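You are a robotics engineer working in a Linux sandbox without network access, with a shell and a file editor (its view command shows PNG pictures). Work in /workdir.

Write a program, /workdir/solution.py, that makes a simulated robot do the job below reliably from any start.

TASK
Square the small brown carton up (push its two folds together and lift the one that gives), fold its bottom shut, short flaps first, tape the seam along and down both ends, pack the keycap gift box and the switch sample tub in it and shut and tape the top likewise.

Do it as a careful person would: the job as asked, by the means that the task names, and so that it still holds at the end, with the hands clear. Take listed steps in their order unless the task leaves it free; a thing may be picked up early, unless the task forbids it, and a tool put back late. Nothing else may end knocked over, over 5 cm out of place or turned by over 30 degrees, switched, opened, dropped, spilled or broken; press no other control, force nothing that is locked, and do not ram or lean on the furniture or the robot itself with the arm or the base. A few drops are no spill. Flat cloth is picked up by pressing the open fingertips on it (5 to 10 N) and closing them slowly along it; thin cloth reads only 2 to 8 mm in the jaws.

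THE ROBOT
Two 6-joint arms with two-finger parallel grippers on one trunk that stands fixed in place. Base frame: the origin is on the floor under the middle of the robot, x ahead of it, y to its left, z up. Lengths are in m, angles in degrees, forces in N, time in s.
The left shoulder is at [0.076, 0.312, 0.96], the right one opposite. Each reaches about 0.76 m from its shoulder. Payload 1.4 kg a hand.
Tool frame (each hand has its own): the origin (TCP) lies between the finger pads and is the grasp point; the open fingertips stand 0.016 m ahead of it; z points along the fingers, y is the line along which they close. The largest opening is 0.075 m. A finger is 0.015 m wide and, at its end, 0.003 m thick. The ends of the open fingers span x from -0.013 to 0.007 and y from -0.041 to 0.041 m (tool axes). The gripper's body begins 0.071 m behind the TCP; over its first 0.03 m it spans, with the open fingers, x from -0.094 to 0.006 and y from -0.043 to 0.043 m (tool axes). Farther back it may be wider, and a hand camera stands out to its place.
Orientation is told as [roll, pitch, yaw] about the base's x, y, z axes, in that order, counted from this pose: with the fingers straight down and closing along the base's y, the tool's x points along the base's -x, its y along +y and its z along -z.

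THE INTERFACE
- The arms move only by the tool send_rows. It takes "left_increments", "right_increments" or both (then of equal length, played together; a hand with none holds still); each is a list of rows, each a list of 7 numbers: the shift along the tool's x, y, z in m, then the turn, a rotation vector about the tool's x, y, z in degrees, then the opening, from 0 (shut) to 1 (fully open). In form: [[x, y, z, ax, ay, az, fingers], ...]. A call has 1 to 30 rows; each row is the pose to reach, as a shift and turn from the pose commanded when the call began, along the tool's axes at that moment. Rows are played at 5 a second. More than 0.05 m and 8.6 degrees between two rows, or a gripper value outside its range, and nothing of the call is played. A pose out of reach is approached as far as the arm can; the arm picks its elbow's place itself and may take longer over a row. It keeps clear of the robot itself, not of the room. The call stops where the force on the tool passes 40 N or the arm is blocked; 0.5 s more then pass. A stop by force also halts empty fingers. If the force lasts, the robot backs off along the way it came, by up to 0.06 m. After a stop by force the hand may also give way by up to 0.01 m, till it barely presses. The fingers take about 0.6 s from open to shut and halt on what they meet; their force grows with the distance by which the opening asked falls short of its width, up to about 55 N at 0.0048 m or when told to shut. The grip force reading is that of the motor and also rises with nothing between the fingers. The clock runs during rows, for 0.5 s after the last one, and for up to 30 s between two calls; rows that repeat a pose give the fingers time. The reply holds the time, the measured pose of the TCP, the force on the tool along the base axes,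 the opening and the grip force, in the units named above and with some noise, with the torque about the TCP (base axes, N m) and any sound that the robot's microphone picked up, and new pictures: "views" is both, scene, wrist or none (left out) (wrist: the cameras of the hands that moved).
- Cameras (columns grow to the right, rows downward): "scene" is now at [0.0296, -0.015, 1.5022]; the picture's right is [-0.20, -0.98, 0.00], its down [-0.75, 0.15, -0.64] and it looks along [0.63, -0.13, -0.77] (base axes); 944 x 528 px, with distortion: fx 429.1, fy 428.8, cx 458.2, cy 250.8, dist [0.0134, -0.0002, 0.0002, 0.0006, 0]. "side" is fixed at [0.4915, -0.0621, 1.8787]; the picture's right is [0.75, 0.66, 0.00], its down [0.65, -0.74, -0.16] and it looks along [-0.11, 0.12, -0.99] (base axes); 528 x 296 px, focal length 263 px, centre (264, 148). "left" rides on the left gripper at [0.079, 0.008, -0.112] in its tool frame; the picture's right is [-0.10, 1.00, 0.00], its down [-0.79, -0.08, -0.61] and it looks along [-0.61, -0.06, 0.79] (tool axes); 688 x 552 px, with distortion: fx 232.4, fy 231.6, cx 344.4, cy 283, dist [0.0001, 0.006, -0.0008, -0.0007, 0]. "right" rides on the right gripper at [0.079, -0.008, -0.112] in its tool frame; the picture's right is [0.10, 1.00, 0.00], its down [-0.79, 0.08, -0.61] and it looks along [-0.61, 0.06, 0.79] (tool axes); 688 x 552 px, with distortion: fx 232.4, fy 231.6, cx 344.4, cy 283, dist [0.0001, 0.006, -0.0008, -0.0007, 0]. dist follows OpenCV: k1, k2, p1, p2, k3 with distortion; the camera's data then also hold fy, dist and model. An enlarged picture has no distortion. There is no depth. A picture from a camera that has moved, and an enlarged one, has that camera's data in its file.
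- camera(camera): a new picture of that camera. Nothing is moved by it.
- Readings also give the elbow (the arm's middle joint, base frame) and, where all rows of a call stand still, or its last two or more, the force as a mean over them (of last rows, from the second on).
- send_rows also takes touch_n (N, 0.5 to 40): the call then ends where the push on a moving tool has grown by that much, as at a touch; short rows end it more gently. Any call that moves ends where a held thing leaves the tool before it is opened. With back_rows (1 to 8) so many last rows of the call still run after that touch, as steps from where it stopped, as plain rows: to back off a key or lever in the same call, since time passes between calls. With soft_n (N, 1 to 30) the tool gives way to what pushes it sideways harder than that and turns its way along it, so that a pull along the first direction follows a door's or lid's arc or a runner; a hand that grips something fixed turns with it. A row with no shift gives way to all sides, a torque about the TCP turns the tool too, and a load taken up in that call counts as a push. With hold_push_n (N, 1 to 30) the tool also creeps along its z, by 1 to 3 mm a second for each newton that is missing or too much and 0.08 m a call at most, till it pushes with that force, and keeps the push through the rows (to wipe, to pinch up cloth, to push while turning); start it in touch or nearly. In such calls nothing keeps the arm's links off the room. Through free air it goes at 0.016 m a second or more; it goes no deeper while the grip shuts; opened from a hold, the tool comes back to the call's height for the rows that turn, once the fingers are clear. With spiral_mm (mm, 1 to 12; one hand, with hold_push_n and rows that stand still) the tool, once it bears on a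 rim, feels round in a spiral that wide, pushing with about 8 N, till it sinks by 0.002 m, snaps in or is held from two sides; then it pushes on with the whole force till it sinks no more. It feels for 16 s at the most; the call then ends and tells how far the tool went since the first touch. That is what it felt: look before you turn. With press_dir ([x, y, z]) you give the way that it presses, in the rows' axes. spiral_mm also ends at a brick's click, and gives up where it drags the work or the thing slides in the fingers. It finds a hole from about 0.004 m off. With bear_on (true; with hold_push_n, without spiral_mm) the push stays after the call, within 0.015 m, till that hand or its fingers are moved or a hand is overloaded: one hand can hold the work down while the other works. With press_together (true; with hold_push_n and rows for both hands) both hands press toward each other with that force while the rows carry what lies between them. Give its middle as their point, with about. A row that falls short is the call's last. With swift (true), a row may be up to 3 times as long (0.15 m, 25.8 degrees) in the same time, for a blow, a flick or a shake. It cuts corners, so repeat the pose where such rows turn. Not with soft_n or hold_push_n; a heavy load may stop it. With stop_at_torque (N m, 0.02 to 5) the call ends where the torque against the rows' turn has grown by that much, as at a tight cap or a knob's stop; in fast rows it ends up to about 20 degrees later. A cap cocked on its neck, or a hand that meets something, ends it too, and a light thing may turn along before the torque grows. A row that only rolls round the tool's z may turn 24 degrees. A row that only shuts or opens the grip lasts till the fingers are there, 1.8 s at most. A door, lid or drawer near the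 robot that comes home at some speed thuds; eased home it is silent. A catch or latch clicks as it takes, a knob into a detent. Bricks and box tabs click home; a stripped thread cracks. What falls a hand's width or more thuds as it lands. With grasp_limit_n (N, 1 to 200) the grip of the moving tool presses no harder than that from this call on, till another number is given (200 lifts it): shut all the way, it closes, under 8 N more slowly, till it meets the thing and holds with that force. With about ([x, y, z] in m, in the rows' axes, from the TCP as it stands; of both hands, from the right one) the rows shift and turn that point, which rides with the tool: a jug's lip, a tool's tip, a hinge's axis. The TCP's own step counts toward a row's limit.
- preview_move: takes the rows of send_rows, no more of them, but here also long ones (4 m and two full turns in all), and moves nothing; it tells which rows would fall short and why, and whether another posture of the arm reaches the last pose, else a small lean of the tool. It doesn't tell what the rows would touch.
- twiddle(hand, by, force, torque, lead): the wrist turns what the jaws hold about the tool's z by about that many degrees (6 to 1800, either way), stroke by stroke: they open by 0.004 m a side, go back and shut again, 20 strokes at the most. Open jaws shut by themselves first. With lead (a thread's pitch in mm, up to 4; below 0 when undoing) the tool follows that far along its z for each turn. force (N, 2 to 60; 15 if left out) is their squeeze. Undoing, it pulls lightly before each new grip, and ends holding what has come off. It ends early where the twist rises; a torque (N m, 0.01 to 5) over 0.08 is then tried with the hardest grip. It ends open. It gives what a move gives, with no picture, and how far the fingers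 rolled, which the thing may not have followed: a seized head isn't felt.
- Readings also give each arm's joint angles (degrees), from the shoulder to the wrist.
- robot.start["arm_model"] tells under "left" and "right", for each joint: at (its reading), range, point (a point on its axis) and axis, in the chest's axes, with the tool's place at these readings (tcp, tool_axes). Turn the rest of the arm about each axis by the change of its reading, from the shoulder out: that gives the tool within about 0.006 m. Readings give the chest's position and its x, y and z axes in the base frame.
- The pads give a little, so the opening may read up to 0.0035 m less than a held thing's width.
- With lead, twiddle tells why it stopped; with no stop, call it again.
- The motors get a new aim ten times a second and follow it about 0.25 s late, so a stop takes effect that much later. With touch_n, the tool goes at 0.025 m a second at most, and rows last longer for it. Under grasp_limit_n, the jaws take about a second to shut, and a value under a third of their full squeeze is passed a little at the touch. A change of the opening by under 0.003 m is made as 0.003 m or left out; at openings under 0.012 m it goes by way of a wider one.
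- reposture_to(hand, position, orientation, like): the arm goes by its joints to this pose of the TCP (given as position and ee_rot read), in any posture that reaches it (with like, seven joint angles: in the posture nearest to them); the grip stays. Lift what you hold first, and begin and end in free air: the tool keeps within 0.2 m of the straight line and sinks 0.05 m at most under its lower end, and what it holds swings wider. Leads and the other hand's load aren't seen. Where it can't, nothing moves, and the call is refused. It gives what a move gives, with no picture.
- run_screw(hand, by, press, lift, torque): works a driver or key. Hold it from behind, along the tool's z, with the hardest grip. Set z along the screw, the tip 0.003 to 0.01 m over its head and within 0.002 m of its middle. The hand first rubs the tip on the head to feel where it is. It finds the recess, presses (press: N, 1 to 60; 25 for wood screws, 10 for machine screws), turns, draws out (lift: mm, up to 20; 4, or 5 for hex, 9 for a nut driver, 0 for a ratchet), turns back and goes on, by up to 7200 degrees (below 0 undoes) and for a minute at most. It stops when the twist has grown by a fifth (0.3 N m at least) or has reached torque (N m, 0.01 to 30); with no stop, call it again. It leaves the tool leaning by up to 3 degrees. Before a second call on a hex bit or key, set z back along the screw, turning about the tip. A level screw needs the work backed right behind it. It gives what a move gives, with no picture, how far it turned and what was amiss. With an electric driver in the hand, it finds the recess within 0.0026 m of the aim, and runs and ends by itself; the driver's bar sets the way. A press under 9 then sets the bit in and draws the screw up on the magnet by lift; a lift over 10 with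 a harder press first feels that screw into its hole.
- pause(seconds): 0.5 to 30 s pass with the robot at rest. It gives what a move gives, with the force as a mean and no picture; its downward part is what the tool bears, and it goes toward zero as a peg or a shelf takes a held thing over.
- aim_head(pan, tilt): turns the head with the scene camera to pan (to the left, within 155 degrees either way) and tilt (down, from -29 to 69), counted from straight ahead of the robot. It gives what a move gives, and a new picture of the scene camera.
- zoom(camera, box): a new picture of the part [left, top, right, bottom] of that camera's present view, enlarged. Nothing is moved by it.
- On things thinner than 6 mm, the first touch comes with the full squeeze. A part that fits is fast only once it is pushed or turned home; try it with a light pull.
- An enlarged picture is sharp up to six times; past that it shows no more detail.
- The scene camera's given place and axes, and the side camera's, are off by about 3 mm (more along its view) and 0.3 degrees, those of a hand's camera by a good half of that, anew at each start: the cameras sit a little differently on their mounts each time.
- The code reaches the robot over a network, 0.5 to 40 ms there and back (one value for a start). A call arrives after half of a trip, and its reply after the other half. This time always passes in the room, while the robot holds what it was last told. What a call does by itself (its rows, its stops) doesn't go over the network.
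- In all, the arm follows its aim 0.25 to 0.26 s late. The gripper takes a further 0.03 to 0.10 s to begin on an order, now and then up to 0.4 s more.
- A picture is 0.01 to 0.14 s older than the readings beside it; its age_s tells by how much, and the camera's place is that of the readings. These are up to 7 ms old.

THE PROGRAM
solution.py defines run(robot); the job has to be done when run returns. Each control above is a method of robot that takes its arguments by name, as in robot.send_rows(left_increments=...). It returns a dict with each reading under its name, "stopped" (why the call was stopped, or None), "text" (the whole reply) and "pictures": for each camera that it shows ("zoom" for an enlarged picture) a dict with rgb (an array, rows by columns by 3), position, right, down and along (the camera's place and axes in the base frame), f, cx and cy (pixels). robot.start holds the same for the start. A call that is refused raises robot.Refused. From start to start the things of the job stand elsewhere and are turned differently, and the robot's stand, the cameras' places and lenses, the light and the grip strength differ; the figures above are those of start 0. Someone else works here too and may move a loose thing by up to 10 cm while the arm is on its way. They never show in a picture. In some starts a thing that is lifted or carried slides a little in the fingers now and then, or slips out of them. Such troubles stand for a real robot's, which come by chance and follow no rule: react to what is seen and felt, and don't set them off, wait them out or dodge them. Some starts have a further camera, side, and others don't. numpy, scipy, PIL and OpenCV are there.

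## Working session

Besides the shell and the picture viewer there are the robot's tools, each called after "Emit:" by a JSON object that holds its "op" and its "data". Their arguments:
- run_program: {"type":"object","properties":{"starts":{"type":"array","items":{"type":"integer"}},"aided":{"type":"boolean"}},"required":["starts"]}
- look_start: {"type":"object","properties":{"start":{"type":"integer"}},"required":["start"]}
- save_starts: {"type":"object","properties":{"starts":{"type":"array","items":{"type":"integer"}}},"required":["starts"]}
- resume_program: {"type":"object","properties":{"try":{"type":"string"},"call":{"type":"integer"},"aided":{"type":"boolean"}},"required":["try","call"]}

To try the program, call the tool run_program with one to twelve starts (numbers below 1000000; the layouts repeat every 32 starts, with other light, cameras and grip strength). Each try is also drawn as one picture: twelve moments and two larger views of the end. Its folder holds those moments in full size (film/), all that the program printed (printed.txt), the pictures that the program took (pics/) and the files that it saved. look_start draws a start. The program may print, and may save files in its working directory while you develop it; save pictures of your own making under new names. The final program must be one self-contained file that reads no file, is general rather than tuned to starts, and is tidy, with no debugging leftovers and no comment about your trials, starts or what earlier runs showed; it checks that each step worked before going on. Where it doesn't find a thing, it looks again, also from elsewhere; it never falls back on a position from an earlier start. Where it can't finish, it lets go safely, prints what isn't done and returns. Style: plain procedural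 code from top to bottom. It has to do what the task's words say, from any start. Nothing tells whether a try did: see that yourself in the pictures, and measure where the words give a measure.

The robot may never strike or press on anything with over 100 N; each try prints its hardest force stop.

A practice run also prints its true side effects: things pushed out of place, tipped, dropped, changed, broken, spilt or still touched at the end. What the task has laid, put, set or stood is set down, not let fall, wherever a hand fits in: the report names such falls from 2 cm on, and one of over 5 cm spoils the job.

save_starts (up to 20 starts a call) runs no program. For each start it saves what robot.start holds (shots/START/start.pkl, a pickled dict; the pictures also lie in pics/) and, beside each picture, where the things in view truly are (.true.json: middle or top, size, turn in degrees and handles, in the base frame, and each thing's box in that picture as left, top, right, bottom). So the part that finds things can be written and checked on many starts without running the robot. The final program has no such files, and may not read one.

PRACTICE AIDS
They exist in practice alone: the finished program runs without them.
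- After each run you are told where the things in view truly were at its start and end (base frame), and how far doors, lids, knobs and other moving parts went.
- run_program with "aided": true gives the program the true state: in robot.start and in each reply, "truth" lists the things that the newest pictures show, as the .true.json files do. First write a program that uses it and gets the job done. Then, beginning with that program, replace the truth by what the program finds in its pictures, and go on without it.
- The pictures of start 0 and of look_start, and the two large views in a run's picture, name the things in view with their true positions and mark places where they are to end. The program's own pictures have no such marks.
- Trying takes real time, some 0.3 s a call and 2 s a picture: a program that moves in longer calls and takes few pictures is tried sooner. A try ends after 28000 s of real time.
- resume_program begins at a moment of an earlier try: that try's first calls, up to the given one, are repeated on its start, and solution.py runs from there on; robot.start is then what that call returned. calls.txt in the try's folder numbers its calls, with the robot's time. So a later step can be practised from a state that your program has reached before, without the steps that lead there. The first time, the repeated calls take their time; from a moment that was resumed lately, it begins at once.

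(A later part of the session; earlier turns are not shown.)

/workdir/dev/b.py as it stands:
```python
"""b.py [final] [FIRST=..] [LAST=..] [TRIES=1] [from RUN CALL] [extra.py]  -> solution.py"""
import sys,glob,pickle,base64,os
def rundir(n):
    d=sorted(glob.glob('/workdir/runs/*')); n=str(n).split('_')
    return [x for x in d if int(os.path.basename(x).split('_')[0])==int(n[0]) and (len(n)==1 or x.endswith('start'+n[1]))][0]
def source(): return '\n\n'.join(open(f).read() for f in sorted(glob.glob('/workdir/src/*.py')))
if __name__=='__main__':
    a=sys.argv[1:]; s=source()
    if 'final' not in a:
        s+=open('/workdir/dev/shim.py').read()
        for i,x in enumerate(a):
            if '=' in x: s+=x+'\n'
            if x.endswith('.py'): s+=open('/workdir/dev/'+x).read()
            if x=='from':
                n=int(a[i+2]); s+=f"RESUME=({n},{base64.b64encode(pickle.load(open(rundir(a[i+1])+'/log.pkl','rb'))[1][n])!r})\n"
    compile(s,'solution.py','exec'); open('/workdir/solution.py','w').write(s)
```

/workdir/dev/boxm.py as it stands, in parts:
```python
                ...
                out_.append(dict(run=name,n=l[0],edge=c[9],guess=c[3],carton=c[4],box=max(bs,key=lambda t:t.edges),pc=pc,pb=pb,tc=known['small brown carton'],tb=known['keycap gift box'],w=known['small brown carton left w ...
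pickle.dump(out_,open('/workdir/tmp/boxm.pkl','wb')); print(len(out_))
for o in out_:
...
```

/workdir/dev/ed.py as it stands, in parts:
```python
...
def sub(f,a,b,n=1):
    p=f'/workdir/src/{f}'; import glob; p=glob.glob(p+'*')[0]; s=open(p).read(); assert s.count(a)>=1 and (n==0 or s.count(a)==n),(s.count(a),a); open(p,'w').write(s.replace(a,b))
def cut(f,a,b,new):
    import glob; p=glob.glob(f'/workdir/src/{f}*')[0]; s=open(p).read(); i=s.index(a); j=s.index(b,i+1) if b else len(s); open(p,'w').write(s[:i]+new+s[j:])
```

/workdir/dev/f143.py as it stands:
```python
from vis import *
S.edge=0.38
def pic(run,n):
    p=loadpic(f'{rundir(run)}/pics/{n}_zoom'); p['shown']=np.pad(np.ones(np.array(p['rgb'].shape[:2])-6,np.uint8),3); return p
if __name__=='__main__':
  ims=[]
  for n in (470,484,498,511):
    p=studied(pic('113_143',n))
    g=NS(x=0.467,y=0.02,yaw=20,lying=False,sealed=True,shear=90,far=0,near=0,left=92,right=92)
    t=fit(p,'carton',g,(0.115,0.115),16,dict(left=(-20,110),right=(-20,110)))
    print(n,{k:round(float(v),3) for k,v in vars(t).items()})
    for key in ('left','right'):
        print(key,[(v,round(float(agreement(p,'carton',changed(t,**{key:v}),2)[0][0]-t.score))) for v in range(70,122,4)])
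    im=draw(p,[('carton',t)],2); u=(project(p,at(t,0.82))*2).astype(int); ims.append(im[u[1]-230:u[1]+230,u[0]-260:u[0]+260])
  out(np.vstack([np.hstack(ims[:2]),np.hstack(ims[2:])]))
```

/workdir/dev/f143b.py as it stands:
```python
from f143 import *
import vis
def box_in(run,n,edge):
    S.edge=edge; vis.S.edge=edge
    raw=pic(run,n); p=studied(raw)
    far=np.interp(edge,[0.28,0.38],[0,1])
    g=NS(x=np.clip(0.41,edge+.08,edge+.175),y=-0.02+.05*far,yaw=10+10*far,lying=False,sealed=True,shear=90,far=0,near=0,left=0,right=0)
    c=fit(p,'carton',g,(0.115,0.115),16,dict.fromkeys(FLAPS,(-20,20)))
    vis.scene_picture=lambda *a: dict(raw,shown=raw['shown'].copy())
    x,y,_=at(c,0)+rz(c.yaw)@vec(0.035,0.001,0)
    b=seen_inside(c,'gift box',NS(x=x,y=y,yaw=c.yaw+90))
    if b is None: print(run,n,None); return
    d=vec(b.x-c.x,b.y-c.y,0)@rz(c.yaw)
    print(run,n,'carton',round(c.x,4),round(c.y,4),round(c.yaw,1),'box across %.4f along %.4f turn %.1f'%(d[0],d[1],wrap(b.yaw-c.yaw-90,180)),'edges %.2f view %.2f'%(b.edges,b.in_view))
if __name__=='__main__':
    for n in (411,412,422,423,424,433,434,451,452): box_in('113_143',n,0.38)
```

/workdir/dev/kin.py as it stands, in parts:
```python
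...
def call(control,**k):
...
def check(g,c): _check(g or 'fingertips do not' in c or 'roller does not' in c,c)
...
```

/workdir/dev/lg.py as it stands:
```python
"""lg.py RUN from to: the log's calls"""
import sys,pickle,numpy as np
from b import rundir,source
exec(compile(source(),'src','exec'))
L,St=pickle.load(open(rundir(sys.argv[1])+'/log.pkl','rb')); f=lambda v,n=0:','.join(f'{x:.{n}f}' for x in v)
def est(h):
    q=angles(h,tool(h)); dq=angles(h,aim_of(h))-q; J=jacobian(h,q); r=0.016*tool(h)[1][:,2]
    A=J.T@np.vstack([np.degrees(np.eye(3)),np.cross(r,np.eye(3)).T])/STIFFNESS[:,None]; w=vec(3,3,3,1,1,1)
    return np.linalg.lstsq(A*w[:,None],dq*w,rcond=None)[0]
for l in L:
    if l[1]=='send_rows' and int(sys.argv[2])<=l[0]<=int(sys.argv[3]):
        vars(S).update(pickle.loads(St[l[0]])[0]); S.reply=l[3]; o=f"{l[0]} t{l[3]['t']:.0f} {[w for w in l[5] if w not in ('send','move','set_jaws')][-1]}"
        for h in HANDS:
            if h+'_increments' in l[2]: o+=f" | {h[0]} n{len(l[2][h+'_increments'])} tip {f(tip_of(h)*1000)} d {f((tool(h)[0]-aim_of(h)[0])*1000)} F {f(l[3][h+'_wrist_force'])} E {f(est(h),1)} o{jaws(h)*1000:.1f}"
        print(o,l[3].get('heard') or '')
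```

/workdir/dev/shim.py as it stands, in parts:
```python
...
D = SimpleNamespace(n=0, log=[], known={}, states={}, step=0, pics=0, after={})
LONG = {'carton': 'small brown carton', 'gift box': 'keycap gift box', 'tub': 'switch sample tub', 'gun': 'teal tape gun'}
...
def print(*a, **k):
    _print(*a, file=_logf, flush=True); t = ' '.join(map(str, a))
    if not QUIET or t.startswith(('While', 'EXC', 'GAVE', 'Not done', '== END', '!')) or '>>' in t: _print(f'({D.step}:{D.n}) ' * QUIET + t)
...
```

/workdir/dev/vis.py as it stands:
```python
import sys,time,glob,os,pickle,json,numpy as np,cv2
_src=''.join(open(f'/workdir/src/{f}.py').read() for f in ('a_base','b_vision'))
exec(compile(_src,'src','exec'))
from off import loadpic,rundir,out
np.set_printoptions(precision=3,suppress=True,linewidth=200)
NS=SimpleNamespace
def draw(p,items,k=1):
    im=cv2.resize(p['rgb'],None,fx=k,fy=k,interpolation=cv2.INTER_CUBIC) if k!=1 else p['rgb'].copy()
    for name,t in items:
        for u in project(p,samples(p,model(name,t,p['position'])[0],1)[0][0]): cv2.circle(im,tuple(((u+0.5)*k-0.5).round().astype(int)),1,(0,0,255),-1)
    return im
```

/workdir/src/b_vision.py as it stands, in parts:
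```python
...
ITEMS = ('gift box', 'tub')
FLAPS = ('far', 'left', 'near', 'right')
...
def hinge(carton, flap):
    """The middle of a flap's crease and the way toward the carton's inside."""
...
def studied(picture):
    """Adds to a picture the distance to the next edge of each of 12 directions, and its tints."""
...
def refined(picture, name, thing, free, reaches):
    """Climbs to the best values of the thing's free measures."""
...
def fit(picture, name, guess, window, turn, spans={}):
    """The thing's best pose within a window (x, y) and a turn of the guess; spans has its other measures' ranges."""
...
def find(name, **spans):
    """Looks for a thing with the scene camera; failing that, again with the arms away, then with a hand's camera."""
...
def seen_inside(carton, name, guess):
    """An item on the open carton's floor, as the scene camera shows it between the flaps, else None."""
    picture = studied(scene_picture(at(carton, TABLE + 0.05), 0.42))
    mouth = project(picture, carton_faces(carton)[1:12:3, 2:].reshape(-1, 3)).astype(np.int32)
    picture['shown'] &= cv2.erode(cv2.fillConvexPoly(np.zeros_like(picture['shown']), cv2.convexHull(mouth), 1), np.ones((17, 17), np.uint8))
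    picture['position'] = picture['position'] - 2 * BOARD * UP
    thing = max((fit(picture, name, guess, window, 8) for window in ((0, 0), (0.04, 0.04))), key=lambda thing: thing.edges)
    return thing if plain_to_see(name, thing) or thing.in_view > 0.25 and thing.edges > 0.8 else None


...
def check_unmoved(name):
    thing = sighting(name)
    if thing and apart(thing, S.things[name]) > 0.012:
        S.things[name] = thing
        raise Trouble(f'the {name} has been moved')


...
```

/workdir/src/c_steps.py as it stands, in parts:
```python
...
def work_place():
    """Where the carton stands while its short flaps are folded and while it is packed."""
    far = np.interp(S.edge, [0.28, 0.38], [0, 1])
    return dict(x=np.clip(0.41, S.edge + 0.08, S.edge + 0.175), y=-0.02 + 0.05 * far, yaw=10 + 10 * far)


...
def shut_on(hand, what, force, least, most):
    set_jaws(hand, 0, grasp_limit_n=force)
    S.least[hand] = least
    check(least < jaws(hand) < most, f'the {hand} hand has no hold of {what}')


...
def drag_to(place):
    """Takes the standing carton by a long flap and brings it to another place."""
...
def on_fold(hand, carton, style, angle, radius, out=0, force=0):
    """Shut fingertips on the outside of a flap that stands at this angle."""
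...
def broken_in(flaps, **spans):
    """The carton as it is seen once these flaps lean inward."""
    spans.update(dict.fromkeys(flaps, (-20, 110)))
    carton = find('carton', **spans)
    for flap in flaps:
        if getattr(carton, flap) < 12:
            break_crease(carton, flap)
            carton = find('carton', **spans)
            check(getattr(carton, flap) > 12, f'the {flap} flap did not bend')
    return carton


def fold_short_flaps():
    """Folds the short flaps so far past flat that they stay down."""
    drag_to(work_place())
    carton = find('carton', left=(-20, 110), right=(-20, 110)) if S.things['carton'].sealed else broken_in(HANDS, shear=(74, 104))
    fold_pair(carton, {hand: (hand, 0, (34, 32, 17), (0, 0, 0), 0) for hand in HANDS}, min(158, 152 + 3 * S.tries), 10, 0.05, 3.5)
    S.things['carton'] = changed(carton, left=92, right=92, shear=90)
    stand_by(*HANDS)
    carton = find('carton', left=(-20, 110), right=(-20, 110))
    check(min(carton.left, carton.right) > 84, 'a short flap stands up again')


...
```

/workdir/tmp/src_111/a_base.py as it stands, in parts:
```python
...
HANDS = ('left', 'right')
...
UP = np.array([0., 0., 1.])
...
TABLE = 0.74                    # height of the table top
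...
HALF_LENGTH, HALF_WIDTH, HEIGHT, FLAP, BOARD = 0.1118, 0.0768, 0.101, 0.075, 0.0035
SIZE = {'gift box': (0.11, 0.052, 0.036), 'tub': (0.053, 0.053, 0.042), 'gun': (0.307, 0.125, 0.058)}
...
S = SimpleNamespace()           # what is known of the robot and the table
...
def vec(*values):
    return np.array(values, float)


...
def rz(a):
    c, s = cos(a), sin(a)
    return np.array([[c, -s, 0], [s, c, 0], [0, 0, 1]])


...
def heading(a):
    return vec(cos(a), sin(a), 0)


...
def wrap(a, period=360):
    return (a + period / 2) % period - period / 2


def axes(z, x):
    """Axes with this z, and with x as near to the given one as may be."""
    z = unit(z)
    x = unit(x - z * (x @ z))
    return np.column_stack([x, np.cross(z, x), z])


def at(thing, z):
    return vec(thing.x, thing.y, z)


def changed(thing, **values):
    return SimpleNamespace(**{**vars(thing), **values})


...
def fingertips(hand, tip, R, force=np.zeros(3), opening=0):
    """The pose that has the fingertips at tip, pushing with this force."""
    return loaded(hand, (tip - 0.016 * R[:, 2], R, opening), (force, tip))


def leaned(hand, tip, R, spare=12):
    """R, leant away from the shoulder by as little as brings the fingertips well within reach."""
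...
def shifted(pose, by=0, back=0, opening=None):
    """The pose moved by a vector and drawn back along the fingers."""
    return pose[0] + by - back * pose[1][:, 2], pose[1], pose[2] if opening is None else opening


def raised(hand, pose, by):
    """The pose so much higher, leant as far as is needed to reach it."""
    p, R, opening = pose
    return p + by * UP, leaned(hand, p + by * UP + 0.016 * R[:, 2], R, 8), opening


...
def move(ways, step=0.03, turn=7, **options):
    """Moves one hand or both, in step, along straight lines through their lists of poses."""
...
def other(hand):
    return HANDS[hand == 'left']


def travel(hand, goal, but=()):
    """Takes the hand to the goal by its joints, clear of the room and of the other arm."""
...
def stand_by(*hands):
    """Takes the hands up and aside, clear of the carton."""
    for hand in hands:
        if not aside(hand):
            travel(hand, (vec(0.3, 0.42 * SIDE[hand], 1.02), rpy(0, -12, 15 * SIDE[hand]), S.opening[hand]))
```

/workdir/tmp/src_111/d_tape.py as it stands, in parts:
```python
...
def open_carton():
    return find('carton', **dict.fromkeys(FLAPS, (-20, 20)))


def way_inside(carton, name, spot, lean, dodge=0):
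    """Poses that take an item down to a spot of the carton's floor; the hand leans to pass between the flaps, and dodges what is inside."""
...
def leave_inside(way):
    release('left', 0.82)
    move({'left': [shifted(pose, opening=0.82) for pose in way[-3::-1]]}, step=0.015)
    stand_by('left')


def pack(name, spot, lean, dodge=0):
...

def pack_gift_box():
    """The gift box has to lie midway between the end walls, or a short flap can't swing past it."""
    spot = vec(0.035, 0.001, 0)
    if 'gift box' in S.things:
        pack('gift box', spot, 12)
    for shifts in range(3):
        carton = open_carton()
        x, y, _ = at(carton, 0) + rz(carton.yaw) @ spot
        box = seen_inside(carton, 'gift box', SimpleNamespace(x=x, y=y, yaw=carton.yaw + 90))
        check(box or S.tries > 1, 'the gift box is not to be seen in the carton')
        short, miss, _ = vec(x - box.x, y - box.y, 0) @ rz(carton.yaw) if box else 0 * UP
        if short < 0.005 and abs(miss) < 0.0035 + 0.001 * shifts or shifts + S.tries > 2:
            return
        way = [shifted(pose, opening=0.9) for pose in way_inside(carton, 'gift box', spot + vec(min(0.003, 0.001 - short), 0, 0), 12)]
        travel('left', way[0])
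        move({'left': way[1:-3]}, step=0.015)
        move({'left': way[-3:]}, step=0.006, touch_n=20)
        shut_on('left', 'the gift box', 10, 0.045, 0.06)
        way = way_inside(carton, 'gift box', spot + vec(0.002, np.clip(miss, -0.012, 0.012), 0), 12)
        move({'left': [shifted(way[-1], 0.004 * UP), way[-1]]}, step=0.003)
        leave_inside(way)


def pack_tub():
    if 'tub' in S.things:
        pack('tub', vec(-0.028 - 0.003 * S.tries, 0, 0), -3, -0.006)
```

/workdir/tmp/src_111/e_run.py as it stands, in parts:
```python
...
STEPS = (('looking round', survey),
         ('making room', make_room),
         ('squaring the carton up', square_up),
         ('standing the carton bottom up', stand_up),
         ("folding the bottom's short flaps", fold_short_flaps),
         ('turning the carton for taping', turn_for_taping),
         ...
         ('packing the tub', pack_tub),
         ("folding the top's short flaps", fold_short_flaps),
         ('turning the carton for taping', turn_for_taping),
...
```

```bash
cd /workdir/dev; cat > boxm2.py <<'E'
from vis import *
import vis
from multiprocessing import Pool
O=pickle.load(open('/workdir/tmp/boxm.pkl','rb'))
FL=dict.fromkeys(FLAPS,(-20,20))
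def one(o):
    S.edge=o['edge']; t=o['tc']; Y=rz(t['yaw']+90); c=np.array(t['centre'])-0.0768*Y[:,0]; T=1000*Y.T@(np.array(o['tb']['centre'])-c)
    p=studied(o['pc']); r=[]
    for mode in range(4):
        if mode==0: c=fit(p,'carton',o['guess'],(0.115,0.115),16,FL)
        if mode==1: c=fit(p,'carton',changed(o['guess'],shear=92.6),(0.115,0.115),16,FL)
        if mode==2: c=fit(p,'carton',o['guess'],(0.115,0.115),16,dict(FL,shear=(85,96)))
        if mode==3: c=refined(p,'carton',c,('x','y','yaw','shear')+FLAPS,(1.5,1,0.7))
        m=1000*vec(o['box'].x-c.x,o['box'].y-c.y,0)@rz(c.yaw); r+=[m[1]-T[1]-3.4]
        if mode>=2: r+=[c.shear]
    return r
with Pool(8) as P: R=np.array(P.map(one,O))
for o,r in zip(O,R): print(o['run'],o['n'],r.round(1))
print(R.mean(0),R.std(0))
E
OMP_NUM_THREADS=1 python3 boxm2.py
```

```text
106_118 353 [-1.3 -0.1 -0.9 93.3 -0.9 93.3]
106_119 380 [ 1.3  0.8  0.8 91.7  0.5 91.5]
106_120 361 [-0.7  0.3  0.3 92.7  0.2 92.7]
106_121 361 [ 0.2 -2.  -0.7 91.5 -0.7 91.5]
106_121 371 [-0.5 -0.8  0.2 91.   0.5 91.2]
106_122 375 [ 0.2 -1.  -1.2 93.  -1.2 93. ]
106_123 350 [ 0.1 -1.1 -0.3 92.  -0.6 92. ]
106_124 356 [ 1.8  4.8  4.8 93.   4.8 93. ]
106_124 366 [-3.5 -1.1 -1.2 92.4 -1.2 92.4]
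106_124 376 [-3.1 -0.5 -0.5 92.6 -0.5 92.6]
106_125 385 [ 0.4  0.5  1.1 92.   1.1 92. ]
106_126 427 [-0.1 -0.4 -0.6 91.8 -0.2 92. ]
106_127 363 [ 0.5 -1.1 -1.2 91.8 -1.2 91.8]
106_128 351 [-1.5 -1.4 -1.3 92.1 -1.3 92.1]
106_129 387 [ 1.3  0.1  0.8 92.3  0.8 92.3]
112_130 382 [-0.4 -1.4  0.9 92.4  0.9 92.4]
112_130 392 [ 1.4  0.3  0.7 91.8  0.7 91.8]
112_137 413 [ 0.8  1.  -0.2 92.1 -0.2 92.1]
112_140 403 [ 1.6 -0.8 -1.4 92.4 -1.4 92.4]
114_1026 350 [ 0.1  0.7  0.9 91.4  1.2 91.6]
114_1031 370 [-2.5 -1.3 -0.9 92.4 -0.9 92.4]
114_143 367 [ 1.2 -0.7 -0.2 91.7  0.1 92. ]
114_143 377 [ 0.5 -1.2 -2.2 92.1 -2.2 92.1]
[-0.086 -0.269 -0.102 92.176 -0.077 92.206] [1.423 1.344 1.369 0.528 1.378 0.496]
```

```bash
cd /workdir/dev; sed -i 's/dict.fromkeys(FLAPS,(-20,20)))/dict(dict.fromkeys(FLAPS,(-20,20)),shear=(85,96)))/; s/round(c.yaw,1),/round(c.yaw,1),round(c.shear,1),/' f143b.py; python3 f143b.py; grep -n "shear" ../src/c_steps.py ../src/d_tape.py
```

```text
113_143 411 carton 0.4896 0.0281 14.9 93 box across 0.0391 along -0.0071 turn -0.8 edges 0.91 view 0.38
113_143 412 None
113_143 422 carton 0.5008 0.0319 14.8 93 box across 0.0359 along -0.0032 turn 0.4 edges 0.97 view 0.36
113_143 423 carton 0.5003 0.0315 15.0 92.7 box across 0.0366 along -0.0034 turn 1.2 edges 0.94 view 0.36
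113_143 424 carton 0.5011 0.0315 14.6 93 box across 0.0358 along -0.0030 turn 2.0 edges 0.93 view 0.37
113_143 433 carton 0.4711 0.0318 19.8 92.1 box across 0.0362 along -0.0035 turn 0.8 edges 0.92 view 0.42
113_143 434 carton 0.4718 0.031 19.7 92.3 box across 0.0364 along -0.0031 turn 0.8 edges 0.93 view 0.42
113_143 451 carton 0.4677 0.0283 19.0 91.9 box across 0.0449 along -0.0012 turn -1.2 edges 0.94 view 0.69
113_143 452 carton 0.4677 0.0285 18.8 93 box across 0.0449 along -0.0011 turn -0.8 edges 0.94 view 0.70
../src/c_steps.py:9:    flat = dict(shear=2, lying=True, sealed=False, far=0, left=0, near=0, right=0)
../src/c_steps.py:218:    return at(carton, TABLE) - (0.11 + 0.075 * cos(carton.shear)) * right, right
../src/c_steps.py:221:def rising_fold(crease, right, shear):
../src/c_steps.py:223:    return crease + (0.22 + 0.15 * cos(shear)) * right + (BOARD + 0.15 * sin(shear)) * UP
../src/c_steps.py:226:def anchor(crease, yaw, shear, push=0, press=0):
../src/c_steps.py:229:    R = leaned('left', crease, rpy(-np.interp(shear, [70, 105], [33, 52]), 0, yaw))
../src/c_steps.py:244:    def lifter(shear, force, back=0):
../src/c_steps.py:245:        return pusher(rising_fold(felt, right, shear) + back * right, -force * right)
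../src/c_steps.py:259:    S.things['carton'] = sighting('carton', turn=4, shear=(2, 45)) or carton
../src/c_steps.py:260:    check(S.things['carton'].shear > 10, 'the fold did not give')
../src/c_steps.py:261:    move({'right': [lifter(shear, np.interp(shear, [30, 55], [8, 4])) for shear in range(33, 58, 3)]
../src/c_steps.py:262:          + [lifter(shear, 2, np.interp(shear, [10, 30], [0.03, 0])) for shear in range(52, 7, -4)]})
../src/c_steps.py:265:    S.things['carton'] = changed(S.things['carton'], shear=16)
../src/c_steps.py:268:def fork(crease, yaw, shear, up=None, back=0, press=None):
../src/c_steps.py:271:    up = np.interp(shear, [17, 40, 60, 95, 112], [0.002, 0.006, 0.006, 0.001, 0]) if up is None else up
../src/c_steps.py:272:    press = np.interp(shear, [95, 110, 130], [0, 4, 3]) if press is None else press
../src/c_steps.py:273:    push = np.interp(shear, [15, 45, 70, 110, 130], [7, 6, 2, 1.5, 0]) * (back == 0)
../src/c_steps.py:274:    wall = max(shear, 75)
../src/c_steps.py:275:    lower = rising_fold(crease, right, shear) + BOARD * UP + (0.003 * sin(wall) + back) * right
../src/c_steps.py:278:    R = leaned('right', tip, rz(yaw) @ rx(15) @ ry(-np.interp(shear, [15, 80], [3, 20])) @ FINGERS_DOWN)
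../src/c_steps.py:285:    shears, pushed = np.arange(carton.shear, 110, 2.4), crease - 0.003 * right
../src/c_steps.py:286:    ready = fork(crease, carton.yaw, carton.shear, back=0.015)
../src/c_steps.py:287:    travel('left', anchor(crease + 0.04 * UP - 0.008 * right, carton.yaw, carton.shear))
../src/c_steps.py:289:    move({'left': [anchor(crease + up * UP, carton.yaw, carton.shear, 0, press) for up, press in ((0.01, 0), (-0.003, 0), (0, 6))],
../src/c_steps.py:291:    ways = {'left': [anchor(crease, carton.yaw, shear, np.interp(shear, [15, 45, 70], [6, 5, 2]), np.interp(shear, [45, 80], [10, 4]))
../src/c_steps.py:292:                     for shear in shears],
../src/c_steps.py:293:            'right': [fork(pushed, carton.yaw, shear) for shear in shears]}
../src/c_steps.py:297:    send({'right': [fork(pushed, carton.yaw, shear) for shear in range(112, 141, 2)]})
../src/c_steps.py:299:    send({'right': [fork(pushed, carton.yaw, shear, np.interp(shear, [90, 115], [0.008, 0])) for shear in range(138, 70, -3)]})
../src/c_steps.py:302:    S.things['carton'] = changed(carton, x=x, y=y, shear=88)
../src/c_steps.py:306:    carton = find('carton', shear=(2, 100))
../src/c_steps.py:307:    if carton.shear < 10:
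../src/c_steps.py:309:        carton = find('carton', shear=(2, 60))
../src/c_steps.py:310:        check(carton.shear > 10, 'the carton fell flat again')
../src/c_steps.py:311:    if carton.shear < 87:
../src/c_steps.py:314:    check(abs(find('carton', shear=(2, 110)).shear - 90) < 4.5, 'the carton is not square')
../src/c_steps.py:457:    """Bends a flap in with the jaws; a push against its fresh crease would shove the carton away or shear it."""
../src/c_steps.py:494:    carton = find('carton', left=(-20, 110), right=(-20, 110)) if S.things['carton'].sealed else broken_in(HANDS, shear=(74, 104))
../src/c_steps.py:496:    S.things['carton'] = changed(carton, left=92, right=92, shear=90)
../src/d_tape.py:336:    S.things['carton'] = lying = changed(goal, x=x, y=y, lying=True, sealed=True, shear=90, **dict.fromkeys(FLAPS, 0))
```

```bash
cd /workdir/dev; cat ed.py; grep "^==" ../runs/114_start1026/log.txt ../runs/114_start1031/log.txt ../runs/114_start143/log.txt | grep -E " (9|10|11|12) \["; cat > f143d.py <<'E'
from f143b import *
_fit=vis.fit
def fit2(p,name,g,w,t,spans={}):
    r=_fit(p,name,g,w,t,spans)
    if name!='carton': print('   ',w,round(r.x,4),round(r.y,4),round(r.yaw,1),round(r.score),round(r.in_view,2),round(r.edges,2),round(r.colour,2))
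    return r
vis.fit=fit2
for n in (411,412): box_in('113_143',n,0.38)
E
python3 f143d.py
```

```text
"""helpers for editing src"""
def sub(f,a,b,n=1):
    p=f'/workdir/src/{f}'; import glob; p=glob.glob(p+'*')[0]; s=open(p).read(); assert s.count(a)>=1 and (n==0 or s.count(a)==n),(s.count(a),a); open(p,'w').write(s.replace(a,b))
def cut(f,a,b,new):
    import glob; p=glob.glob(f'/workdir/src/{f}*')[0]; s=open(p).read(); i=s.index(a); j=s.index(b,i+1) if b else len(s); open(p,'w').write(s[:i]+new+s[j:])
../runs/114_start1026/log.txt:== 9 [306] t627 standing the carton upright
../runs/114_start1026/log.txt:== 10 [331] t664 packing the gift box
../runs/114_start1026/log.txt:== 11 [350] t696 packing the tub
../runs/114_start1026/log.txt:== 12 [367] t729 folding the top's short flaps
../runs/114_start1031/log.txt:== 9 [326] t662 standing the carton upright
../runs/114_start1031/log.txt:== 10 [351] t697 packing the gift box
../runs/114_start1031/log.txt:== 11 [370] t729 packing the tub
../runs/114_start1031/log.txt:== 12 [387] t762 folding the top's short flaps
../runs/114_start143/log.txt:== 9 [324] t677 standing the carton upright
../runs/114_start143/log.txt:== 10 [348] t713 packing the gift box
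../runs/114_start143/log.txt:== 11 [377] t766 packing the tub
../runs/114_start143/log.txt:== 12 [404] t822 folding the top's short flaps
    (0, 0) 0.5274 0.0389 104.5 104 0.38 0.67 0.72
    (0.04, 0.04) 0.5292 0.0313 104.1 153 0.38 0.91 0.75
113_143 411 carton 0.4896 0.0281 14.9 93 box across 0.0391 along -0.0071 turn -0.8 edges 0.91 view 0.38
    (0, 0) 0.5271 0.037 103.9 115 0.39 0.73 0.71
    (0.04, 0.04) 0.5425 0.0345 103.9 123 0.68 0.59 0.63
113_143 412 None
```

```bash
cd /workdir/dev; cat > e_.py <<'E'
from ed import *
sub('b_',"for window in ((0, 0), (0.04, 0.04)))","for window in ((0, 0.02), (0.04, 0.04)))")
sub('d_',"return find('carton', **dict.fromkeys(FLAPS, (-20, 20)))","return find('carton', **dict.fromkeys(FLAPS, (-20, 20)), shear=(86, 94))")
cut('d_',"def pack_gift_box","def pack_tub",'''def pack_gift_box():
    """The gift box has to lie midway between the end walls, or a short flap can't swing past it."""
    spot = vec(0.035, 0.002, 0)
    if 'gift box' in S.things:
        pack('gift box', spot, 12)
    for shifts in range(4):
        carton = open_carton()
        x, y, _ = at(carton, 0) + rz(carton.yaw) @ spot
        box = seen_inside(carton, 'gift box', SimpleNamespace(x=x, y=y, yaw=carton.yaw + 90))
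        check(box or S.tries > 1, 'the gift box is not to be seen in the carton')
        short, miss, _ = vec(x - box.x, y - box.y, 0) @ rz(carton.yaw) if box else 0 * UP
        if short < 0.005 and abs(miss) < 0.0025 + 0.0005 * shifts or shifts + S.tries > 2:
            return
        way = [shifted(pose, opening=0.9) for pose in way_inside(carton, 'gift box', spot + vec(min(0.003, 0.001 - short), 0, 0), 12)]
        travel('left', way[0])
        move({'left': way[1:-3]}, step=0.015)
        move({'left': way[-3:]}, step=0.006, touch_n=20)
        shut_on('left', 'the gift box', 10, 0.045, 0.06)
        way = way_inside(carton, 'gift box', spot + vec(0.002, np.clip(1.5 * miss, -0.018, 0.018), 0), 12)
        move({'left': [shifted(way[-1], 0.004 * UP), way[-1]]}, step=0.003)
        leave_inside(way)


''')
s=open('/workdir/src/d_tape.py').read().rstrip('\n')+'''


def slide_gift_box(carton, toward):
    """Reaches in between the folded short flaps and slides the gift box by its top toward the left (1) or the right (-1)."""
    along, R = heading(carton.yaw + 90), way_inside(carton, 'gift box', vec(0.04, 0, 0), 12)[-1][1]
    top = at(carton, TABLE + 2 * BOARD + SIZE['gift box'][2]) + 0.04 * heading(carton.yaw) + 0.01 * R[:, 0]

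    def pose(shift, back, force=0):
        tip = top + shift * toward * along - back * R[:, 2]
        return fingertips('left', tip, leaned('left', tip, R, 10 + 40 * back), force * (0.5 * toward * along * (shift > 0) - UP))

    travel('left', pose(-0.007, 0.17))
    check_unmoved('carton')
    move({'left': [pose(-0.007, back) for back in (0.1, 0.05, 0.01)]}, step=0.015)
    move({'left': [pose(shift, -0.002, 5) for shift in (-0.007, -0.007, 0.01, 0.01)]}, step=0.004)
    move({'left': [pose(0.007, back) for back in (0.01, 0.05, 0.1, 0.17)]}, step=0.015)
    stand_by('left')


def fold_top_short_flaps():
    """A flap that has sprung back part of the way has met the gift box, which is slid clear of it first."""
    if S.tries:
        carton = find('carton', left=(-20, 110), right=(-20, 110))
        if 60 < min(carton.left, carton.right) <= 84:
            slide_gift_box(carton, np.sign(carton.left - carton.right))
    fold_short_flaps()
'''
open('/workdir/src/d_tape.py','w').write(s)
sub('e_',"(\"folding the top's short flaps\", fold_short_flaps)","(\"folding the top's short flaps\", fold_top_short_flaps)")
E
python3 e_.py
cat > xtop.py <<'E'
OFF = globals().get('OFF', None)
def inside(tag):
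    call('zoom', camera='scene', box=[200, 100, 700, 380]); k = D.known; t = k[LONG['carton']]; Y = rz(t['yaw'] + 90)
    w = k['small brown carton left wall']['now']; c = np.array(t['centre']) + 0.0768 * heading(t['yaw'] + 270 + (90 - w))
    print('!', tag, *(f"{n} {(1000 * Y.T @ (np.array(k[LONG[n]]['centre']) - c)).round(1)[:2]} y{wrap(k[LONG[n]]['yaw'] - t['yaw'], 180):.0f}{'' if k[LONG[n]]['n'] == D.n else '?'}" for n in ITEMS),
          *(f"{f[0]}{k[f'small brown carton {f} top flap']['now']:.0f}{'' if k[f'small brown carton {f} top flap']['n'] == D.n else '?'}" for f in HANDS if f'small brown carton {f} top flap' in k), 'c', (1000 * c[:2]).round(), round(t['yaw'] + 90))
_fp, _sg, _si = fold_pair, slide_gift_box, seen_inside
def fold_pair(carton, styles, top, *a):
    if D.step == 12: inside('before')
    _fp(carton, styles, top, *a)
    if D.step == 12: stand_by(*HANDS); inside('after')
def slide_gift_box(c, t):
    print('! slide', t, round(c.left), round(c.right)); _sg(c, t); inside('slid')
def seen_inside(c, n, g):
    t = _si(c, n, g); print('! seen', t and (1000 * rz(c.yaw).T @ (at(t, 0) - at(c, 0))).round(1)[:2], round(c.shear, 1)); inside('true'); return t
if OFF: STEPS = STEPS[:10] + (('packing off centre', lambda: pack('gift box', vec(0.035, OFF, 0), 12)),) + STEPS[11:]
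E
python3 b.py QUIET=1 LAST=12 OFF=-0.003 from 114_143 348 xtop.py; tail -5 ../src/d_tape.py
```

```text
    if S.tries:
        carton = find('carton', left=(-20, 110), right=(-20, 110))
        if 60 < min(carton.left, carton.right) <= 84:
            slide_gift_box(carton, np.sign(carton.left - carton.right))
    fold_short_flaps()
```

Emit:
{"op": "resume_program", "data": {"try": "114_start143", "call": 348, "aided": true}}

```text
start 143: the program ran to its end; ended at 994 s after 126 calls; force stops 0; side effects: none; picture: runs/115_start143/film.png
truly, at the start (base frame, m): small brown carton middle [0.528, -0.202, 0.742], turned -98.0 degrees; keycap gift box middle [0.555, 0.028, 0.758], turned 103.0 degrees; small brown carton inside top [0.484, -0.196, 0.818], turned -98.0 degrees; switch sample tub middle [0.497, 0.143, 0.761], turned -79.0 degrees; small brown carton back bottom flap middle [0.42, -0.338, 0.751], turned to 0.0 degrees (shut 90.0, open 0.0); small brown carton back wall middle [0.508, -0.35, 0.751], turned to 178.0 degrees (shut 90.0, open 0.0); small brown carton front bottom flap middle [0.44, -0.19, 0.742], turned to 0.0 degrees (shut 90.0, open 0.0); small brown carton left bottom flap middle [0.449, -0.156, 0.748], turned to 0.0 degrees (shut 90.0, open 0.0); small brown carton left wall middle [0.533, -0.167, 0.748], turned to 2.0 degrees (shut 90.0, open 0.0); small brown carton back top flap middle [0.596, -0.363, 0.751], turned to 0.0 degrees (shut 90.0, open 0.0); folded green t-shirt middle [0.536, 0.414, 0.77], turned -89.0 degrees; folded green t-shirt middle [0.533, 0.405, 0.75], turned -91.0 degrees; small brown carton front top flap middle [0.616, -0.214, 0.742], turned to 0.0 degrees (shut 90.0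, open 0.0); small brown carton left top flap middle [0.617, -0.179, 0.748], turned to 0.0 degrees (shut 90.0, open 0.0); teal tape gun middle [0.6, -0.604, 0.769], turned 4.0 degrees
truly, at the end (base frame, m): small brown carton middle [0.544, 0.055, 0.792], turned -71.0 degrees; keycap gift box middle [0.517, 0.035, 0.765], turned 110.0 degrees; small brown carton inside top [0.472, 0.03, 0.748], turned -71.0 degrees; switch sample tub middle [0.454, 0.013, 0.765], turned 150.0 degrees; teal tape gun middle [0.476, -0.542, 0.769], turned 28.0 degrees; folded green t-shirt middle [0.536, 0.414, 0.77], turned -89.0 degrees; folded green t-shirt middle [0.533, 0.405, 0.75], turned -91.0 degrees; small brown carton left wall middle [0.436, 0.133, 0.792], turned to 87.4 degrees (shut 90.0, open 0.0); small brown carton left top flap middle [0.45, 0.098, 0.833], turned to 99.1 degrees (shut 90.0, open 0.0); small brown carton left bottom flap middle [0.45, 0.097, 0.745], turned to 89.7 degrees (shut 90.0, open 0.0)
truly, parts that move: small brown carton back bottom flap turns from 90 (shut) to 0 (open) degrees: 0 at the start, -9.5 to 90.4 on the way, 90 at the end; small brown carton back wall turns from 90 (shut) to 0 (open) degrees: 178 at the start, 45 to 178 on the way, 92.6 at the end; small brown carton front bottom flap turns from 90 (shut) to 0 (open) degrees: 0 at the start, -1 to 90.4 on the way, 90 at the end; small brown carton left bottom flap turns from 90 (shut) to 0 (open) degrees: 0 at the start, -0.8 to 154.3 on the way, 89.7 at the end; small brown carton left wall turns from 90 (shut) to 0 (open) degrees: 2 at the start, 2 to 135 on the way, 87.4 at the end; small brown carton back top flap turns from 90 (shut) to 0 (open) degrees: 0 at the start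, -5.1 to 7.6 on the way, 0.3 at the end; small brown carton front top flap turns from 90 (shut) to 0 (open) degrees: 0 at the start, -7.8 to 6 on the way, -1.3 at the end; small brown carton left top flap turns from 90 (shut) to 0 (open) degrees: 0 at the start, 0 to 162.8 on the way, 99.1 at the end
(12:386) ! before gift box [45.5 -8.5] y1 tub [-22.2  -6.4] y41 l0 r-0 c [469.  16.] 18
(12:403) ! after gift box [45.5 -8.5] y1 tub [-21.9  -5.5] y41 l92 r82? c [469.  15.] 18
(12:404) While folding the top's short flaps: a short flap stands up again.
(12:406) ! slide 1.0 90 80
(12:413) ! slid gift box [45.5 -8.5] y1 tub [-22.2  -6.4] y41 l92 r87? c [469.  23.] 18
(12:416) ! before gift box [45.5 -8.5] y1 tub [-22.2  -6.4] y41 l92 r87? c [469.  23.] 18
(12:426) ! after gift box [45.5 -8.5] y1 tub [-22.2  -6.4] y41 l98 r85? c [470.  20.] 18
(12:427) While folding the top's short flaps: a short flap stands up again.
(12:429) ! slide 1.0 96 81
(12:436) ! slid gift box [43.9 -6.9] y1 tub [-22.5  -7.4] y41 l98 r90? c [470.  28.] 18
(12:439) ! before gift box [43.9 -6.9] y1 tub [-22.5  -7.4] y41 l98 r90? c [470.  28.] 18
(12:449) ! after gift box [44.9 -7.2] y1 tub [-22.5  -7.4] y41 l99 r84? c [471.  24.] 18
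(12:450) While folding the top's short flaps: a short flap stands up again.
(12:452) ! slide 1.0 97 82
(12:459) ! slid gift box [44.7 -6.6] y1 tub [-22.   -6.9] y41 l99 r90? c [472.  30.] 19
(12:462) ! before gift box [44.7 -6.6] y1 tub [-22.   -6.9] y41 l99 r90? c [472.  30.] 19
(12:472) ! after gift box [44.7 -6.6] y1 tub [-22.   -6.9] y41 l99 r83? c [473.  27.] 19
(12:473) While folding the top's short flaps: a short flap stands up again.
(12:474) GAVE UP
```

```bash
cd /workdir/dev; python3 lg.py 115_143 405 440 | cut -c1-170; python3 - <<'E'
import pickle,numpy as np
L=pickle.load(open('/workdir/runs/115_start143/log.pkl','rb'))[0]
for l in L:
    if l[1]!='fit' and 405<l[0]<414 and l[3].get('truth'): print(l[0],l[1],[(t['name'][-18:],t.get('centre'),t.get('now')) for t in l[3]['truth'] if 'gift' in t['name'] or 'top flap' in t['name'] or t['name'].endswith('carton')])
E
```

```text
407 t831 travel | l n15 tip 469,31,949 d -0,2,2 F -6,6,-3 E 0.5,-0.0,-1.3 o0.0 
409 t835 slide_gift_box | l n12 tip 506,38,794 d -2,3,2 F 1,-2,1 E 0.2,0.1,-1.2 o0.0 
410 t839 slide_gift_box | l n16 tip 508,47,781 d 15,-16,9 F 2,-6,10 E -0.4,2.9,-5.8 o0.0 
411 t842 slide_gift_box | l n14 tip 466,42,947 d 1,-1,-1 F -5,5,-2 E -0.1,-0.0,0.6 o0.0 
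412 t845 travel | l n14 tip 305,420,1004 d 1,-1,-0 F 3,2,2 E -0.1,-0.0,0.8 o0.0 
417 t850 travel | l n12 tip 454,85,879 d -1,1,-2 F 3,-1,0 E -0.2,0.1,1.0 o0.0 
418 t854 travel | r n18 tip 493,-30,881 d -0,-1,1 F 3,2,1 E -0.4,0.1,-0.5 o0.0 
420 t856 fold_pair | l n2 tip 454,89,855 d -0,1,-0 F 2,-1,0 E -0.1,-0.1,0.1 o0.0 | r n2 tip 494,-34,856 d -0,0,0 F 3,1,1 E -0.2,-0.0,-0.1 o0.0 
421 t859 push_through | l n11 tip 445,110,797 d 8,-11,3 F 3,-4,0 E -0.6,2.3,-1.1 o0.0 | r n11 tip 500,-42,803 d -2,22,6 F -7,4,6 E 1.8,-4.4,-4.4 o0.0 
423 t872 fold_pair | l n12 tip 451,100,909 d 1,0,-0 F -1,-0,-2 E 0.0,-0.3,0.3 o0.0 | r n12 tip 497,-44,910 d -1,1,1 F -8,-2,-2 E -0.0,0.1,-0.4 o0.0 
424 t875 travel | l n12 tip 306,419,1003 d 3,-2,-1 F 1,-1,0 E -0.3,0.1,1.7 o0.0 
425 t879 travel | r n18 tip 304,-420,1005 d 1,1,1 F -2,2,-2 E 0.1,-0.2,-1.8 o0.0 
430 t887 travel | l n15 tip 473,33,948 d 1,-0,0 F -5,5,-3 E 0.3,-0.1,0.1 o0.0 
432 t891 slide_gift_box | l n12 tip 507,42,793 d -2,2,0 F -7,5,1 E 0.5,-0.3,-0.4 o0.0 
433 t895 slide_gift_box | l n16 tip 510,53,781 d 15,-15,8 F 1,-3,9 E -0.9,3.0,-5.2 o0.0 
434 t898 slide_gift_box | l n14 tip 468,46,945 d 0,-0,-2 F -1,1,-1 E -0.6,-0.0,1.8 o0.0 
435 t902 travel | l n14 tip 305,422,1005 d 2,1,1 F 0,0,-0 E 0.1,-0.2,-1.4 o0.0 
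440 t906 travel | l n12 tip 457,88,878 d 0,1,-0 F -4,1,-0 E 0.1,-0.4,-0.2 o0.0 
406 zoom [('small brown carton', [0.541, 0.042, 0.792], None), ('keycap gift box', [0.515, 0.021, 0.765], None), ('rton left top flap', [0.448, 0.086, 0.838], 92.3), ('rton back top flap', [0.397, -0.011, 0.881], 0.3)]
407 send_rows [('small brown carton', [0.541, 0.042, 0.792], None), ('keycap gift box', [0.515, 0.021, 0.765], None), ('rton back top flap', [0.397, -0.011, 0.881], 0.3), ('ton front top flap', [0.542, 0.043, 0.881], -1.3), ('rton left top flap', [0.448, 0.086, 0.838], 92.3), ('ton right top flap', [0.491, -0.055, 0.844], 82.2)]
408 zoom [('small brown carton', [0.541, 0.042, 0.792], None), ('keycap gift box', [0.515, 0.021, 0.765], None), ('rton back top flap', [0.397, -0.011, 0.881], 0.3), ('ton front top flap', [0.542, 0.043, 0.881], -1.3), ('rton left top flap', [0.448, 0.086, 0.838], 92.3), ('ton right top flap', [0.491, -0.055, 0.844], 82.2)]
409 send_rows [('small brown carton', [0.541, 0.042, 0.792], None), ('keycap gift box', [0.515, 0.021, 0.765], None), ('rton left top flap', [0.448, 0.086, 0.838], 92.3), ('ton front top flap', [0.542, 0.043, 0.881], -1.3), ('ton right top flap', [0.491, -0.055, 0.834], 98.3), ('rton back top flap', [0.397, -0.011, 0.881], 0.3)]
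410 send_rows [('small brown carton', [0.541, 0.05, 0.792], None), ('keycap gift box', [0.515, 0.029, 0.765], None), ('rton left top flap', [0.448, 0.093, 0.838], 92.3), ('ton front top flap', [0.542, 0.05, 0.881], -1.3), ('ton right top flap', [0.491, -0.049, 0.83], 103.2), ('rton back top flap', [0.397, -0.004, 0.881], 0.3)]
411 send_rows [('small brown carton', [0.541, 0.05, 0.792], None), ('keycap gift box', [0.515, 0.029, 0.765], None), ('rton back top flap', [0.397, -0.004, 0.881], 0.3), ('ton front top flap', [0.542, 0.05, 0.881], -1.3), ('rton left top flap', [0.448, 0.093, 0.838], 92.3), ('ton right top flap', [0.491, -0.048, 0.841], 86.7)]
412 send_rows [('small brown carton', [0.541, 0.05, 0.792], None), ('keycap gift box', [0.515, 0.029, 0.765], None), ('rton left top flap', [0.448, 0.093, 0.838], 92.3)]
413 zoom [('small brown carton', [0.541, 0.05, 0.792], None), ('keycap gift box', [0.515, 0.029, 0.765], None), ('rton left top flap', [0.448, 0.093, 0.838], 92.3)]
```

```bash
cd /workdir/dev; cat > e_.py <<'E'
from ed import *
cut('d_',"\n\ndef slide_gift_box",None,"")
sub('e_',"fold_top_short_flaps)","fold_short_flaps)")
cut('c_',"def fold_short_flaps","    fold_pair(carton, {hand: (hand, 0, (34",'''def slide_gift_box(carton, hand):
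    """Slides the gift box by its top out of the way of the hand's short flap, while the other hand holds the carton back."""
    inward, holder = hinge(carton, hand)[1], other(hand)
    top = at(carton, TABLE + 2 * BOARD + SIZE['gift box'][2]) + 0.04 * heading(carton.yaw)
    R = leaned(hand, top, axes(0.35 * inward + 0.25 * heading(carton.yaw) - UP, -inward), 14)

    def on_box(shift, press=0, push=0):
        return fingertips(hand, top + shift * inward, R, push * inward - press * UP)

    def on_wall(out, push=0):
        return on_fold(holder, carton, (holder, 0, (45, 45, 45), (0, 0, 0), 0), 0, -0.015, out, push)

    travel(holder, on_wall(0.04))
    travel(hand, raised(hand, on_box(-0.008), 0.15))
    check_unmoved('carton')
    move({hand: [raised(hand, on_box(-0.008), up) for up in (0.08, 0.01)], holder: [on_wall(0.02), on_wall(0.005)]}, step=0.015)
    move({hand: [on_box(-0.008, 6), on_box(0.007, 6, 4), on_box(0.007, 6, 4)], holder: [on_wall(0), on_wall(0, 4), on_wall(0, 4)]}, step=0.004)
    move({hand: [raised(hand, on_box(0.004), up) for up in (0.01, 0.08, 0.15)], holder: [on_wall(out) for out in (0, 0.02, 0.04)]}, step=0.015)
    stand_by(*HANDS)


def fold_short_flaps():
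    """Folds the short flaps so far past flat that they stay down; one that has sprung back a little has met the gift box."""
    drag_to(work_place())
    spans = dict.fromkeys(HANDS, (-20, 110))
    carton = find('carton', **spans) if S.things['carton'].sealed else broken_in(HANDS, shear=(74, 104))
    if carton.sealed and 60 < min(carton.left, carton.right) < 86:
        slide_gift_box(carton, 'left' if carton.left < carton.right else 'right')
        carton = find('carton', **spans)
''')
sub('c_',"""    carton = find('carton', left=(-20, 110), right=(-20, 110))
    check(min(carton.left""","""    carton = find('carton', **spans)
    check(min(carton.left""")
E
python3 e_.py; tail -4 ../src/d_tape.py | cat -A | cut -c1-90; python3 b.py QUIET=1 LAST=12 from 115_143 404 xtop.py
```

```text
$
def pack_tub():$
    if 'tub' in S.things:$
        pack('tub', vec(-0.028 - 0.003 * S.tries, 0, 0), -3, -0.006)$
```

Emit:
{"op": "resume_program", "data": {"try": "115_start143", "call": 404, "aided": true}}

```text
start 143: the program ran to its end; ended at 1010 s after 74 calls; force stops 0; side effects: none; picture: runs/116_start143/film.png
truly, at the start (base frame, m): small brown carton middle [0.528, -0.202, 0.742], turned -98.0 degrees; keycap gift box middle [0.555, 0.028, 0.758], turned 103.0 degrees; small brown carton inside top [0.484, -0.196, 0.818], turned -98.0 degrees; switch sample tub middle [0.497, 0.143, 0.761], turned -79.0 degrees; small brown carton back bottom flap middle [0.42, -0.338, 0.751], turned to 0.0 degrees (shut 90.0, open 0.0); small brown carton back wall middle [0.508, -0.35, 0.751], turned to 178.0 degrees (shut 90.0, open 0.0); small brown carton front bottom flap middle [0.44, -0.19, 0.742], turned to 0.0 degrees (shut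 90.0, open 0.0); small brown carton left bottom flap middle [0.449, -0.156, 0.748], turned to 0.0 degrees (shut 90.0, open 0.0); small brown carton left wall middle [0.533, -0.167, 0.748], turned to 2.0 degrees (shut 90.0, open 0.0); small brown carton back top flap middle [0.596, -0.363, 0.751], turned to 0.0 degrees (shut 90.0, open 0.0); folded green t-shirt middle [0.536, 0.414, 0.77], turned -89.0 degrees; folded green t-shirt middle [0.533, 0.405, 0.75], turned -91.0 degrees; small brown carton front top flap middle [0.616, -0.214, 0.742], turned to 0.0 degrees (shut 90.0, open 0.0); small brown carton left top flap middle [0.617, -0.179, 0.748], turned to 0.0 degrees (shut 90.0, open 0.0); teal tape gun middle [0.6, -0.604, 0.769], turned 4.0 degrees
truly, at the end (base frame, m): small brown carton middle [0.543, 0.039, 0.792], turned -72.0 degrees; keycap gift box middle [0.516, 0.027, 0.765], turned 109.0 degrees; small brown carton inside top [0.47, 0.015, 0.748], turned -72.0 degrees; switch sample tub middle [0.452, -0.001, 0.765], turned 149.0 degrees; teal tape gun middle [0.476, -0.542, 0.769], turned 28.0 degrees; folded green t-shirt middle [0.536, 0.414, 0.77], turned -89.0 degrees; folded green t-shirt middle [0.533, 0.405, 0.75], turned -91.0 degrees; small brown carton left wall middle [0.436, 0.118, 0.792], turned to 87.4 degrees (shut 90.0, open 0.0); small brown carton left top flap middle [0.45, 0.083, 0.833], turned to 99.8 degrees (shut 90.0, open 0.0); small brown carton back top flap middle [0.399, -0.015, 0.881], turned to 0.2 degrees (shut 90.0, open 0.0)
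truly, parts that move: small brown carton back bottom flap turns from 90 (shut) to 0 (open) degrees: 0 at the start, 0 to 90.3 on the way, 90 at the end; small brown carton back wall turns from 90 (shut) to 0 (open) degrees: 178 at the start, 92.6 to 178 on the way, 92.6 at the end; small brown carton front bottom flap turns from 90 (shut) to 0 (open) degrees: 0 at the start, 0 to 90.3 on the way, 90 at the end; small brown carton left bottom flap turns from 90 (shut) to 0 (open) degrees: 0 at the start, 0 to 90.6 on the way, 89.7 at the end; small brown carton left wall turns from 90 (shut) to 0 (open) degrees: 2 at the start, 2 to 87.4 on the way, 87.4 at the end; small brown carton back top flap turns from 90 (shut) to 0 (open) degrees: 0 at the start, 0 to 1.1 on the way, 0.2 at the end; small brown carton front top flap turns from 90 (shut) to 0 (open) degrees: 0 at the start, -1.5 to 0 on the way, -1.3 at the end; small brown carton left top flap turns from 90 (shut) to 0 (open) degrees: 0 at the start, 0 to 163.7 on the way, 99.8 at the end
(12:406) ! slide right 90 79
(12:415) ! slid gift box [45.5 -8.5] y1 tub [-22.2  -6.4] y41 l92 r85? c [469.  15.] 18
(12:417) ! before gift box [45.5 -8.5] y1 tub [-22.2  -6.4] y41 l92 r85? c [469.  15.] 18
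(12:427) ! after gift box [45.5 -8.5] y1 tub [-22.2  -6.4] y41 l95 r83? c [469.  15.] 18
(12:428) While folding the top's short flaps: a short flap stands up again.
(12:431) ! slide right 92 80
(12:440) ! slid gift box [46.4 -5.6] y1 tub [-22.2  -6.4] y41 l95 r82? c [469.  15.] 18
(12:442) ! before gift box [46.4 -5.6] y1 tub [-22.2  -6.4] y41 l95 r82? c [469.  15.] 18
(12:452) ! after gift box [46.4 -5.6] y1 tub [-21.9  -5.5] y41 l99 r83? c [471.  11.] 18
(12:453) While folding the top's short flaps: a short flap stands up again.
(12:456) ! slide right 96 80
(12:465) ! slid gift box [47.3  0.4] y1 tub [-22.2  -6.4] y41 l99 r83? c [471.  12.] 18
(12:467) ! before gift box [47.3  0.4] y1 tub [-22.2  -6.4] y41 l99 r83? c [471.  12.] 18
(12:477) ! after gift box [47.3  0.4] y1 tub [-22.2  -6.4] y41 l100 r96? c [471.  12.] 18
(12:478) ! in carton gift box [ 47.  -3. -27.] y1 n478 tub [-22. -10. -27.] y41 n478 Kbf=90 fbf=90 lbf=90 rbf=90 ltf=100 rtf=96 Kw=93 lw=87 rw=87
(13:478) == END [478] t1010
```

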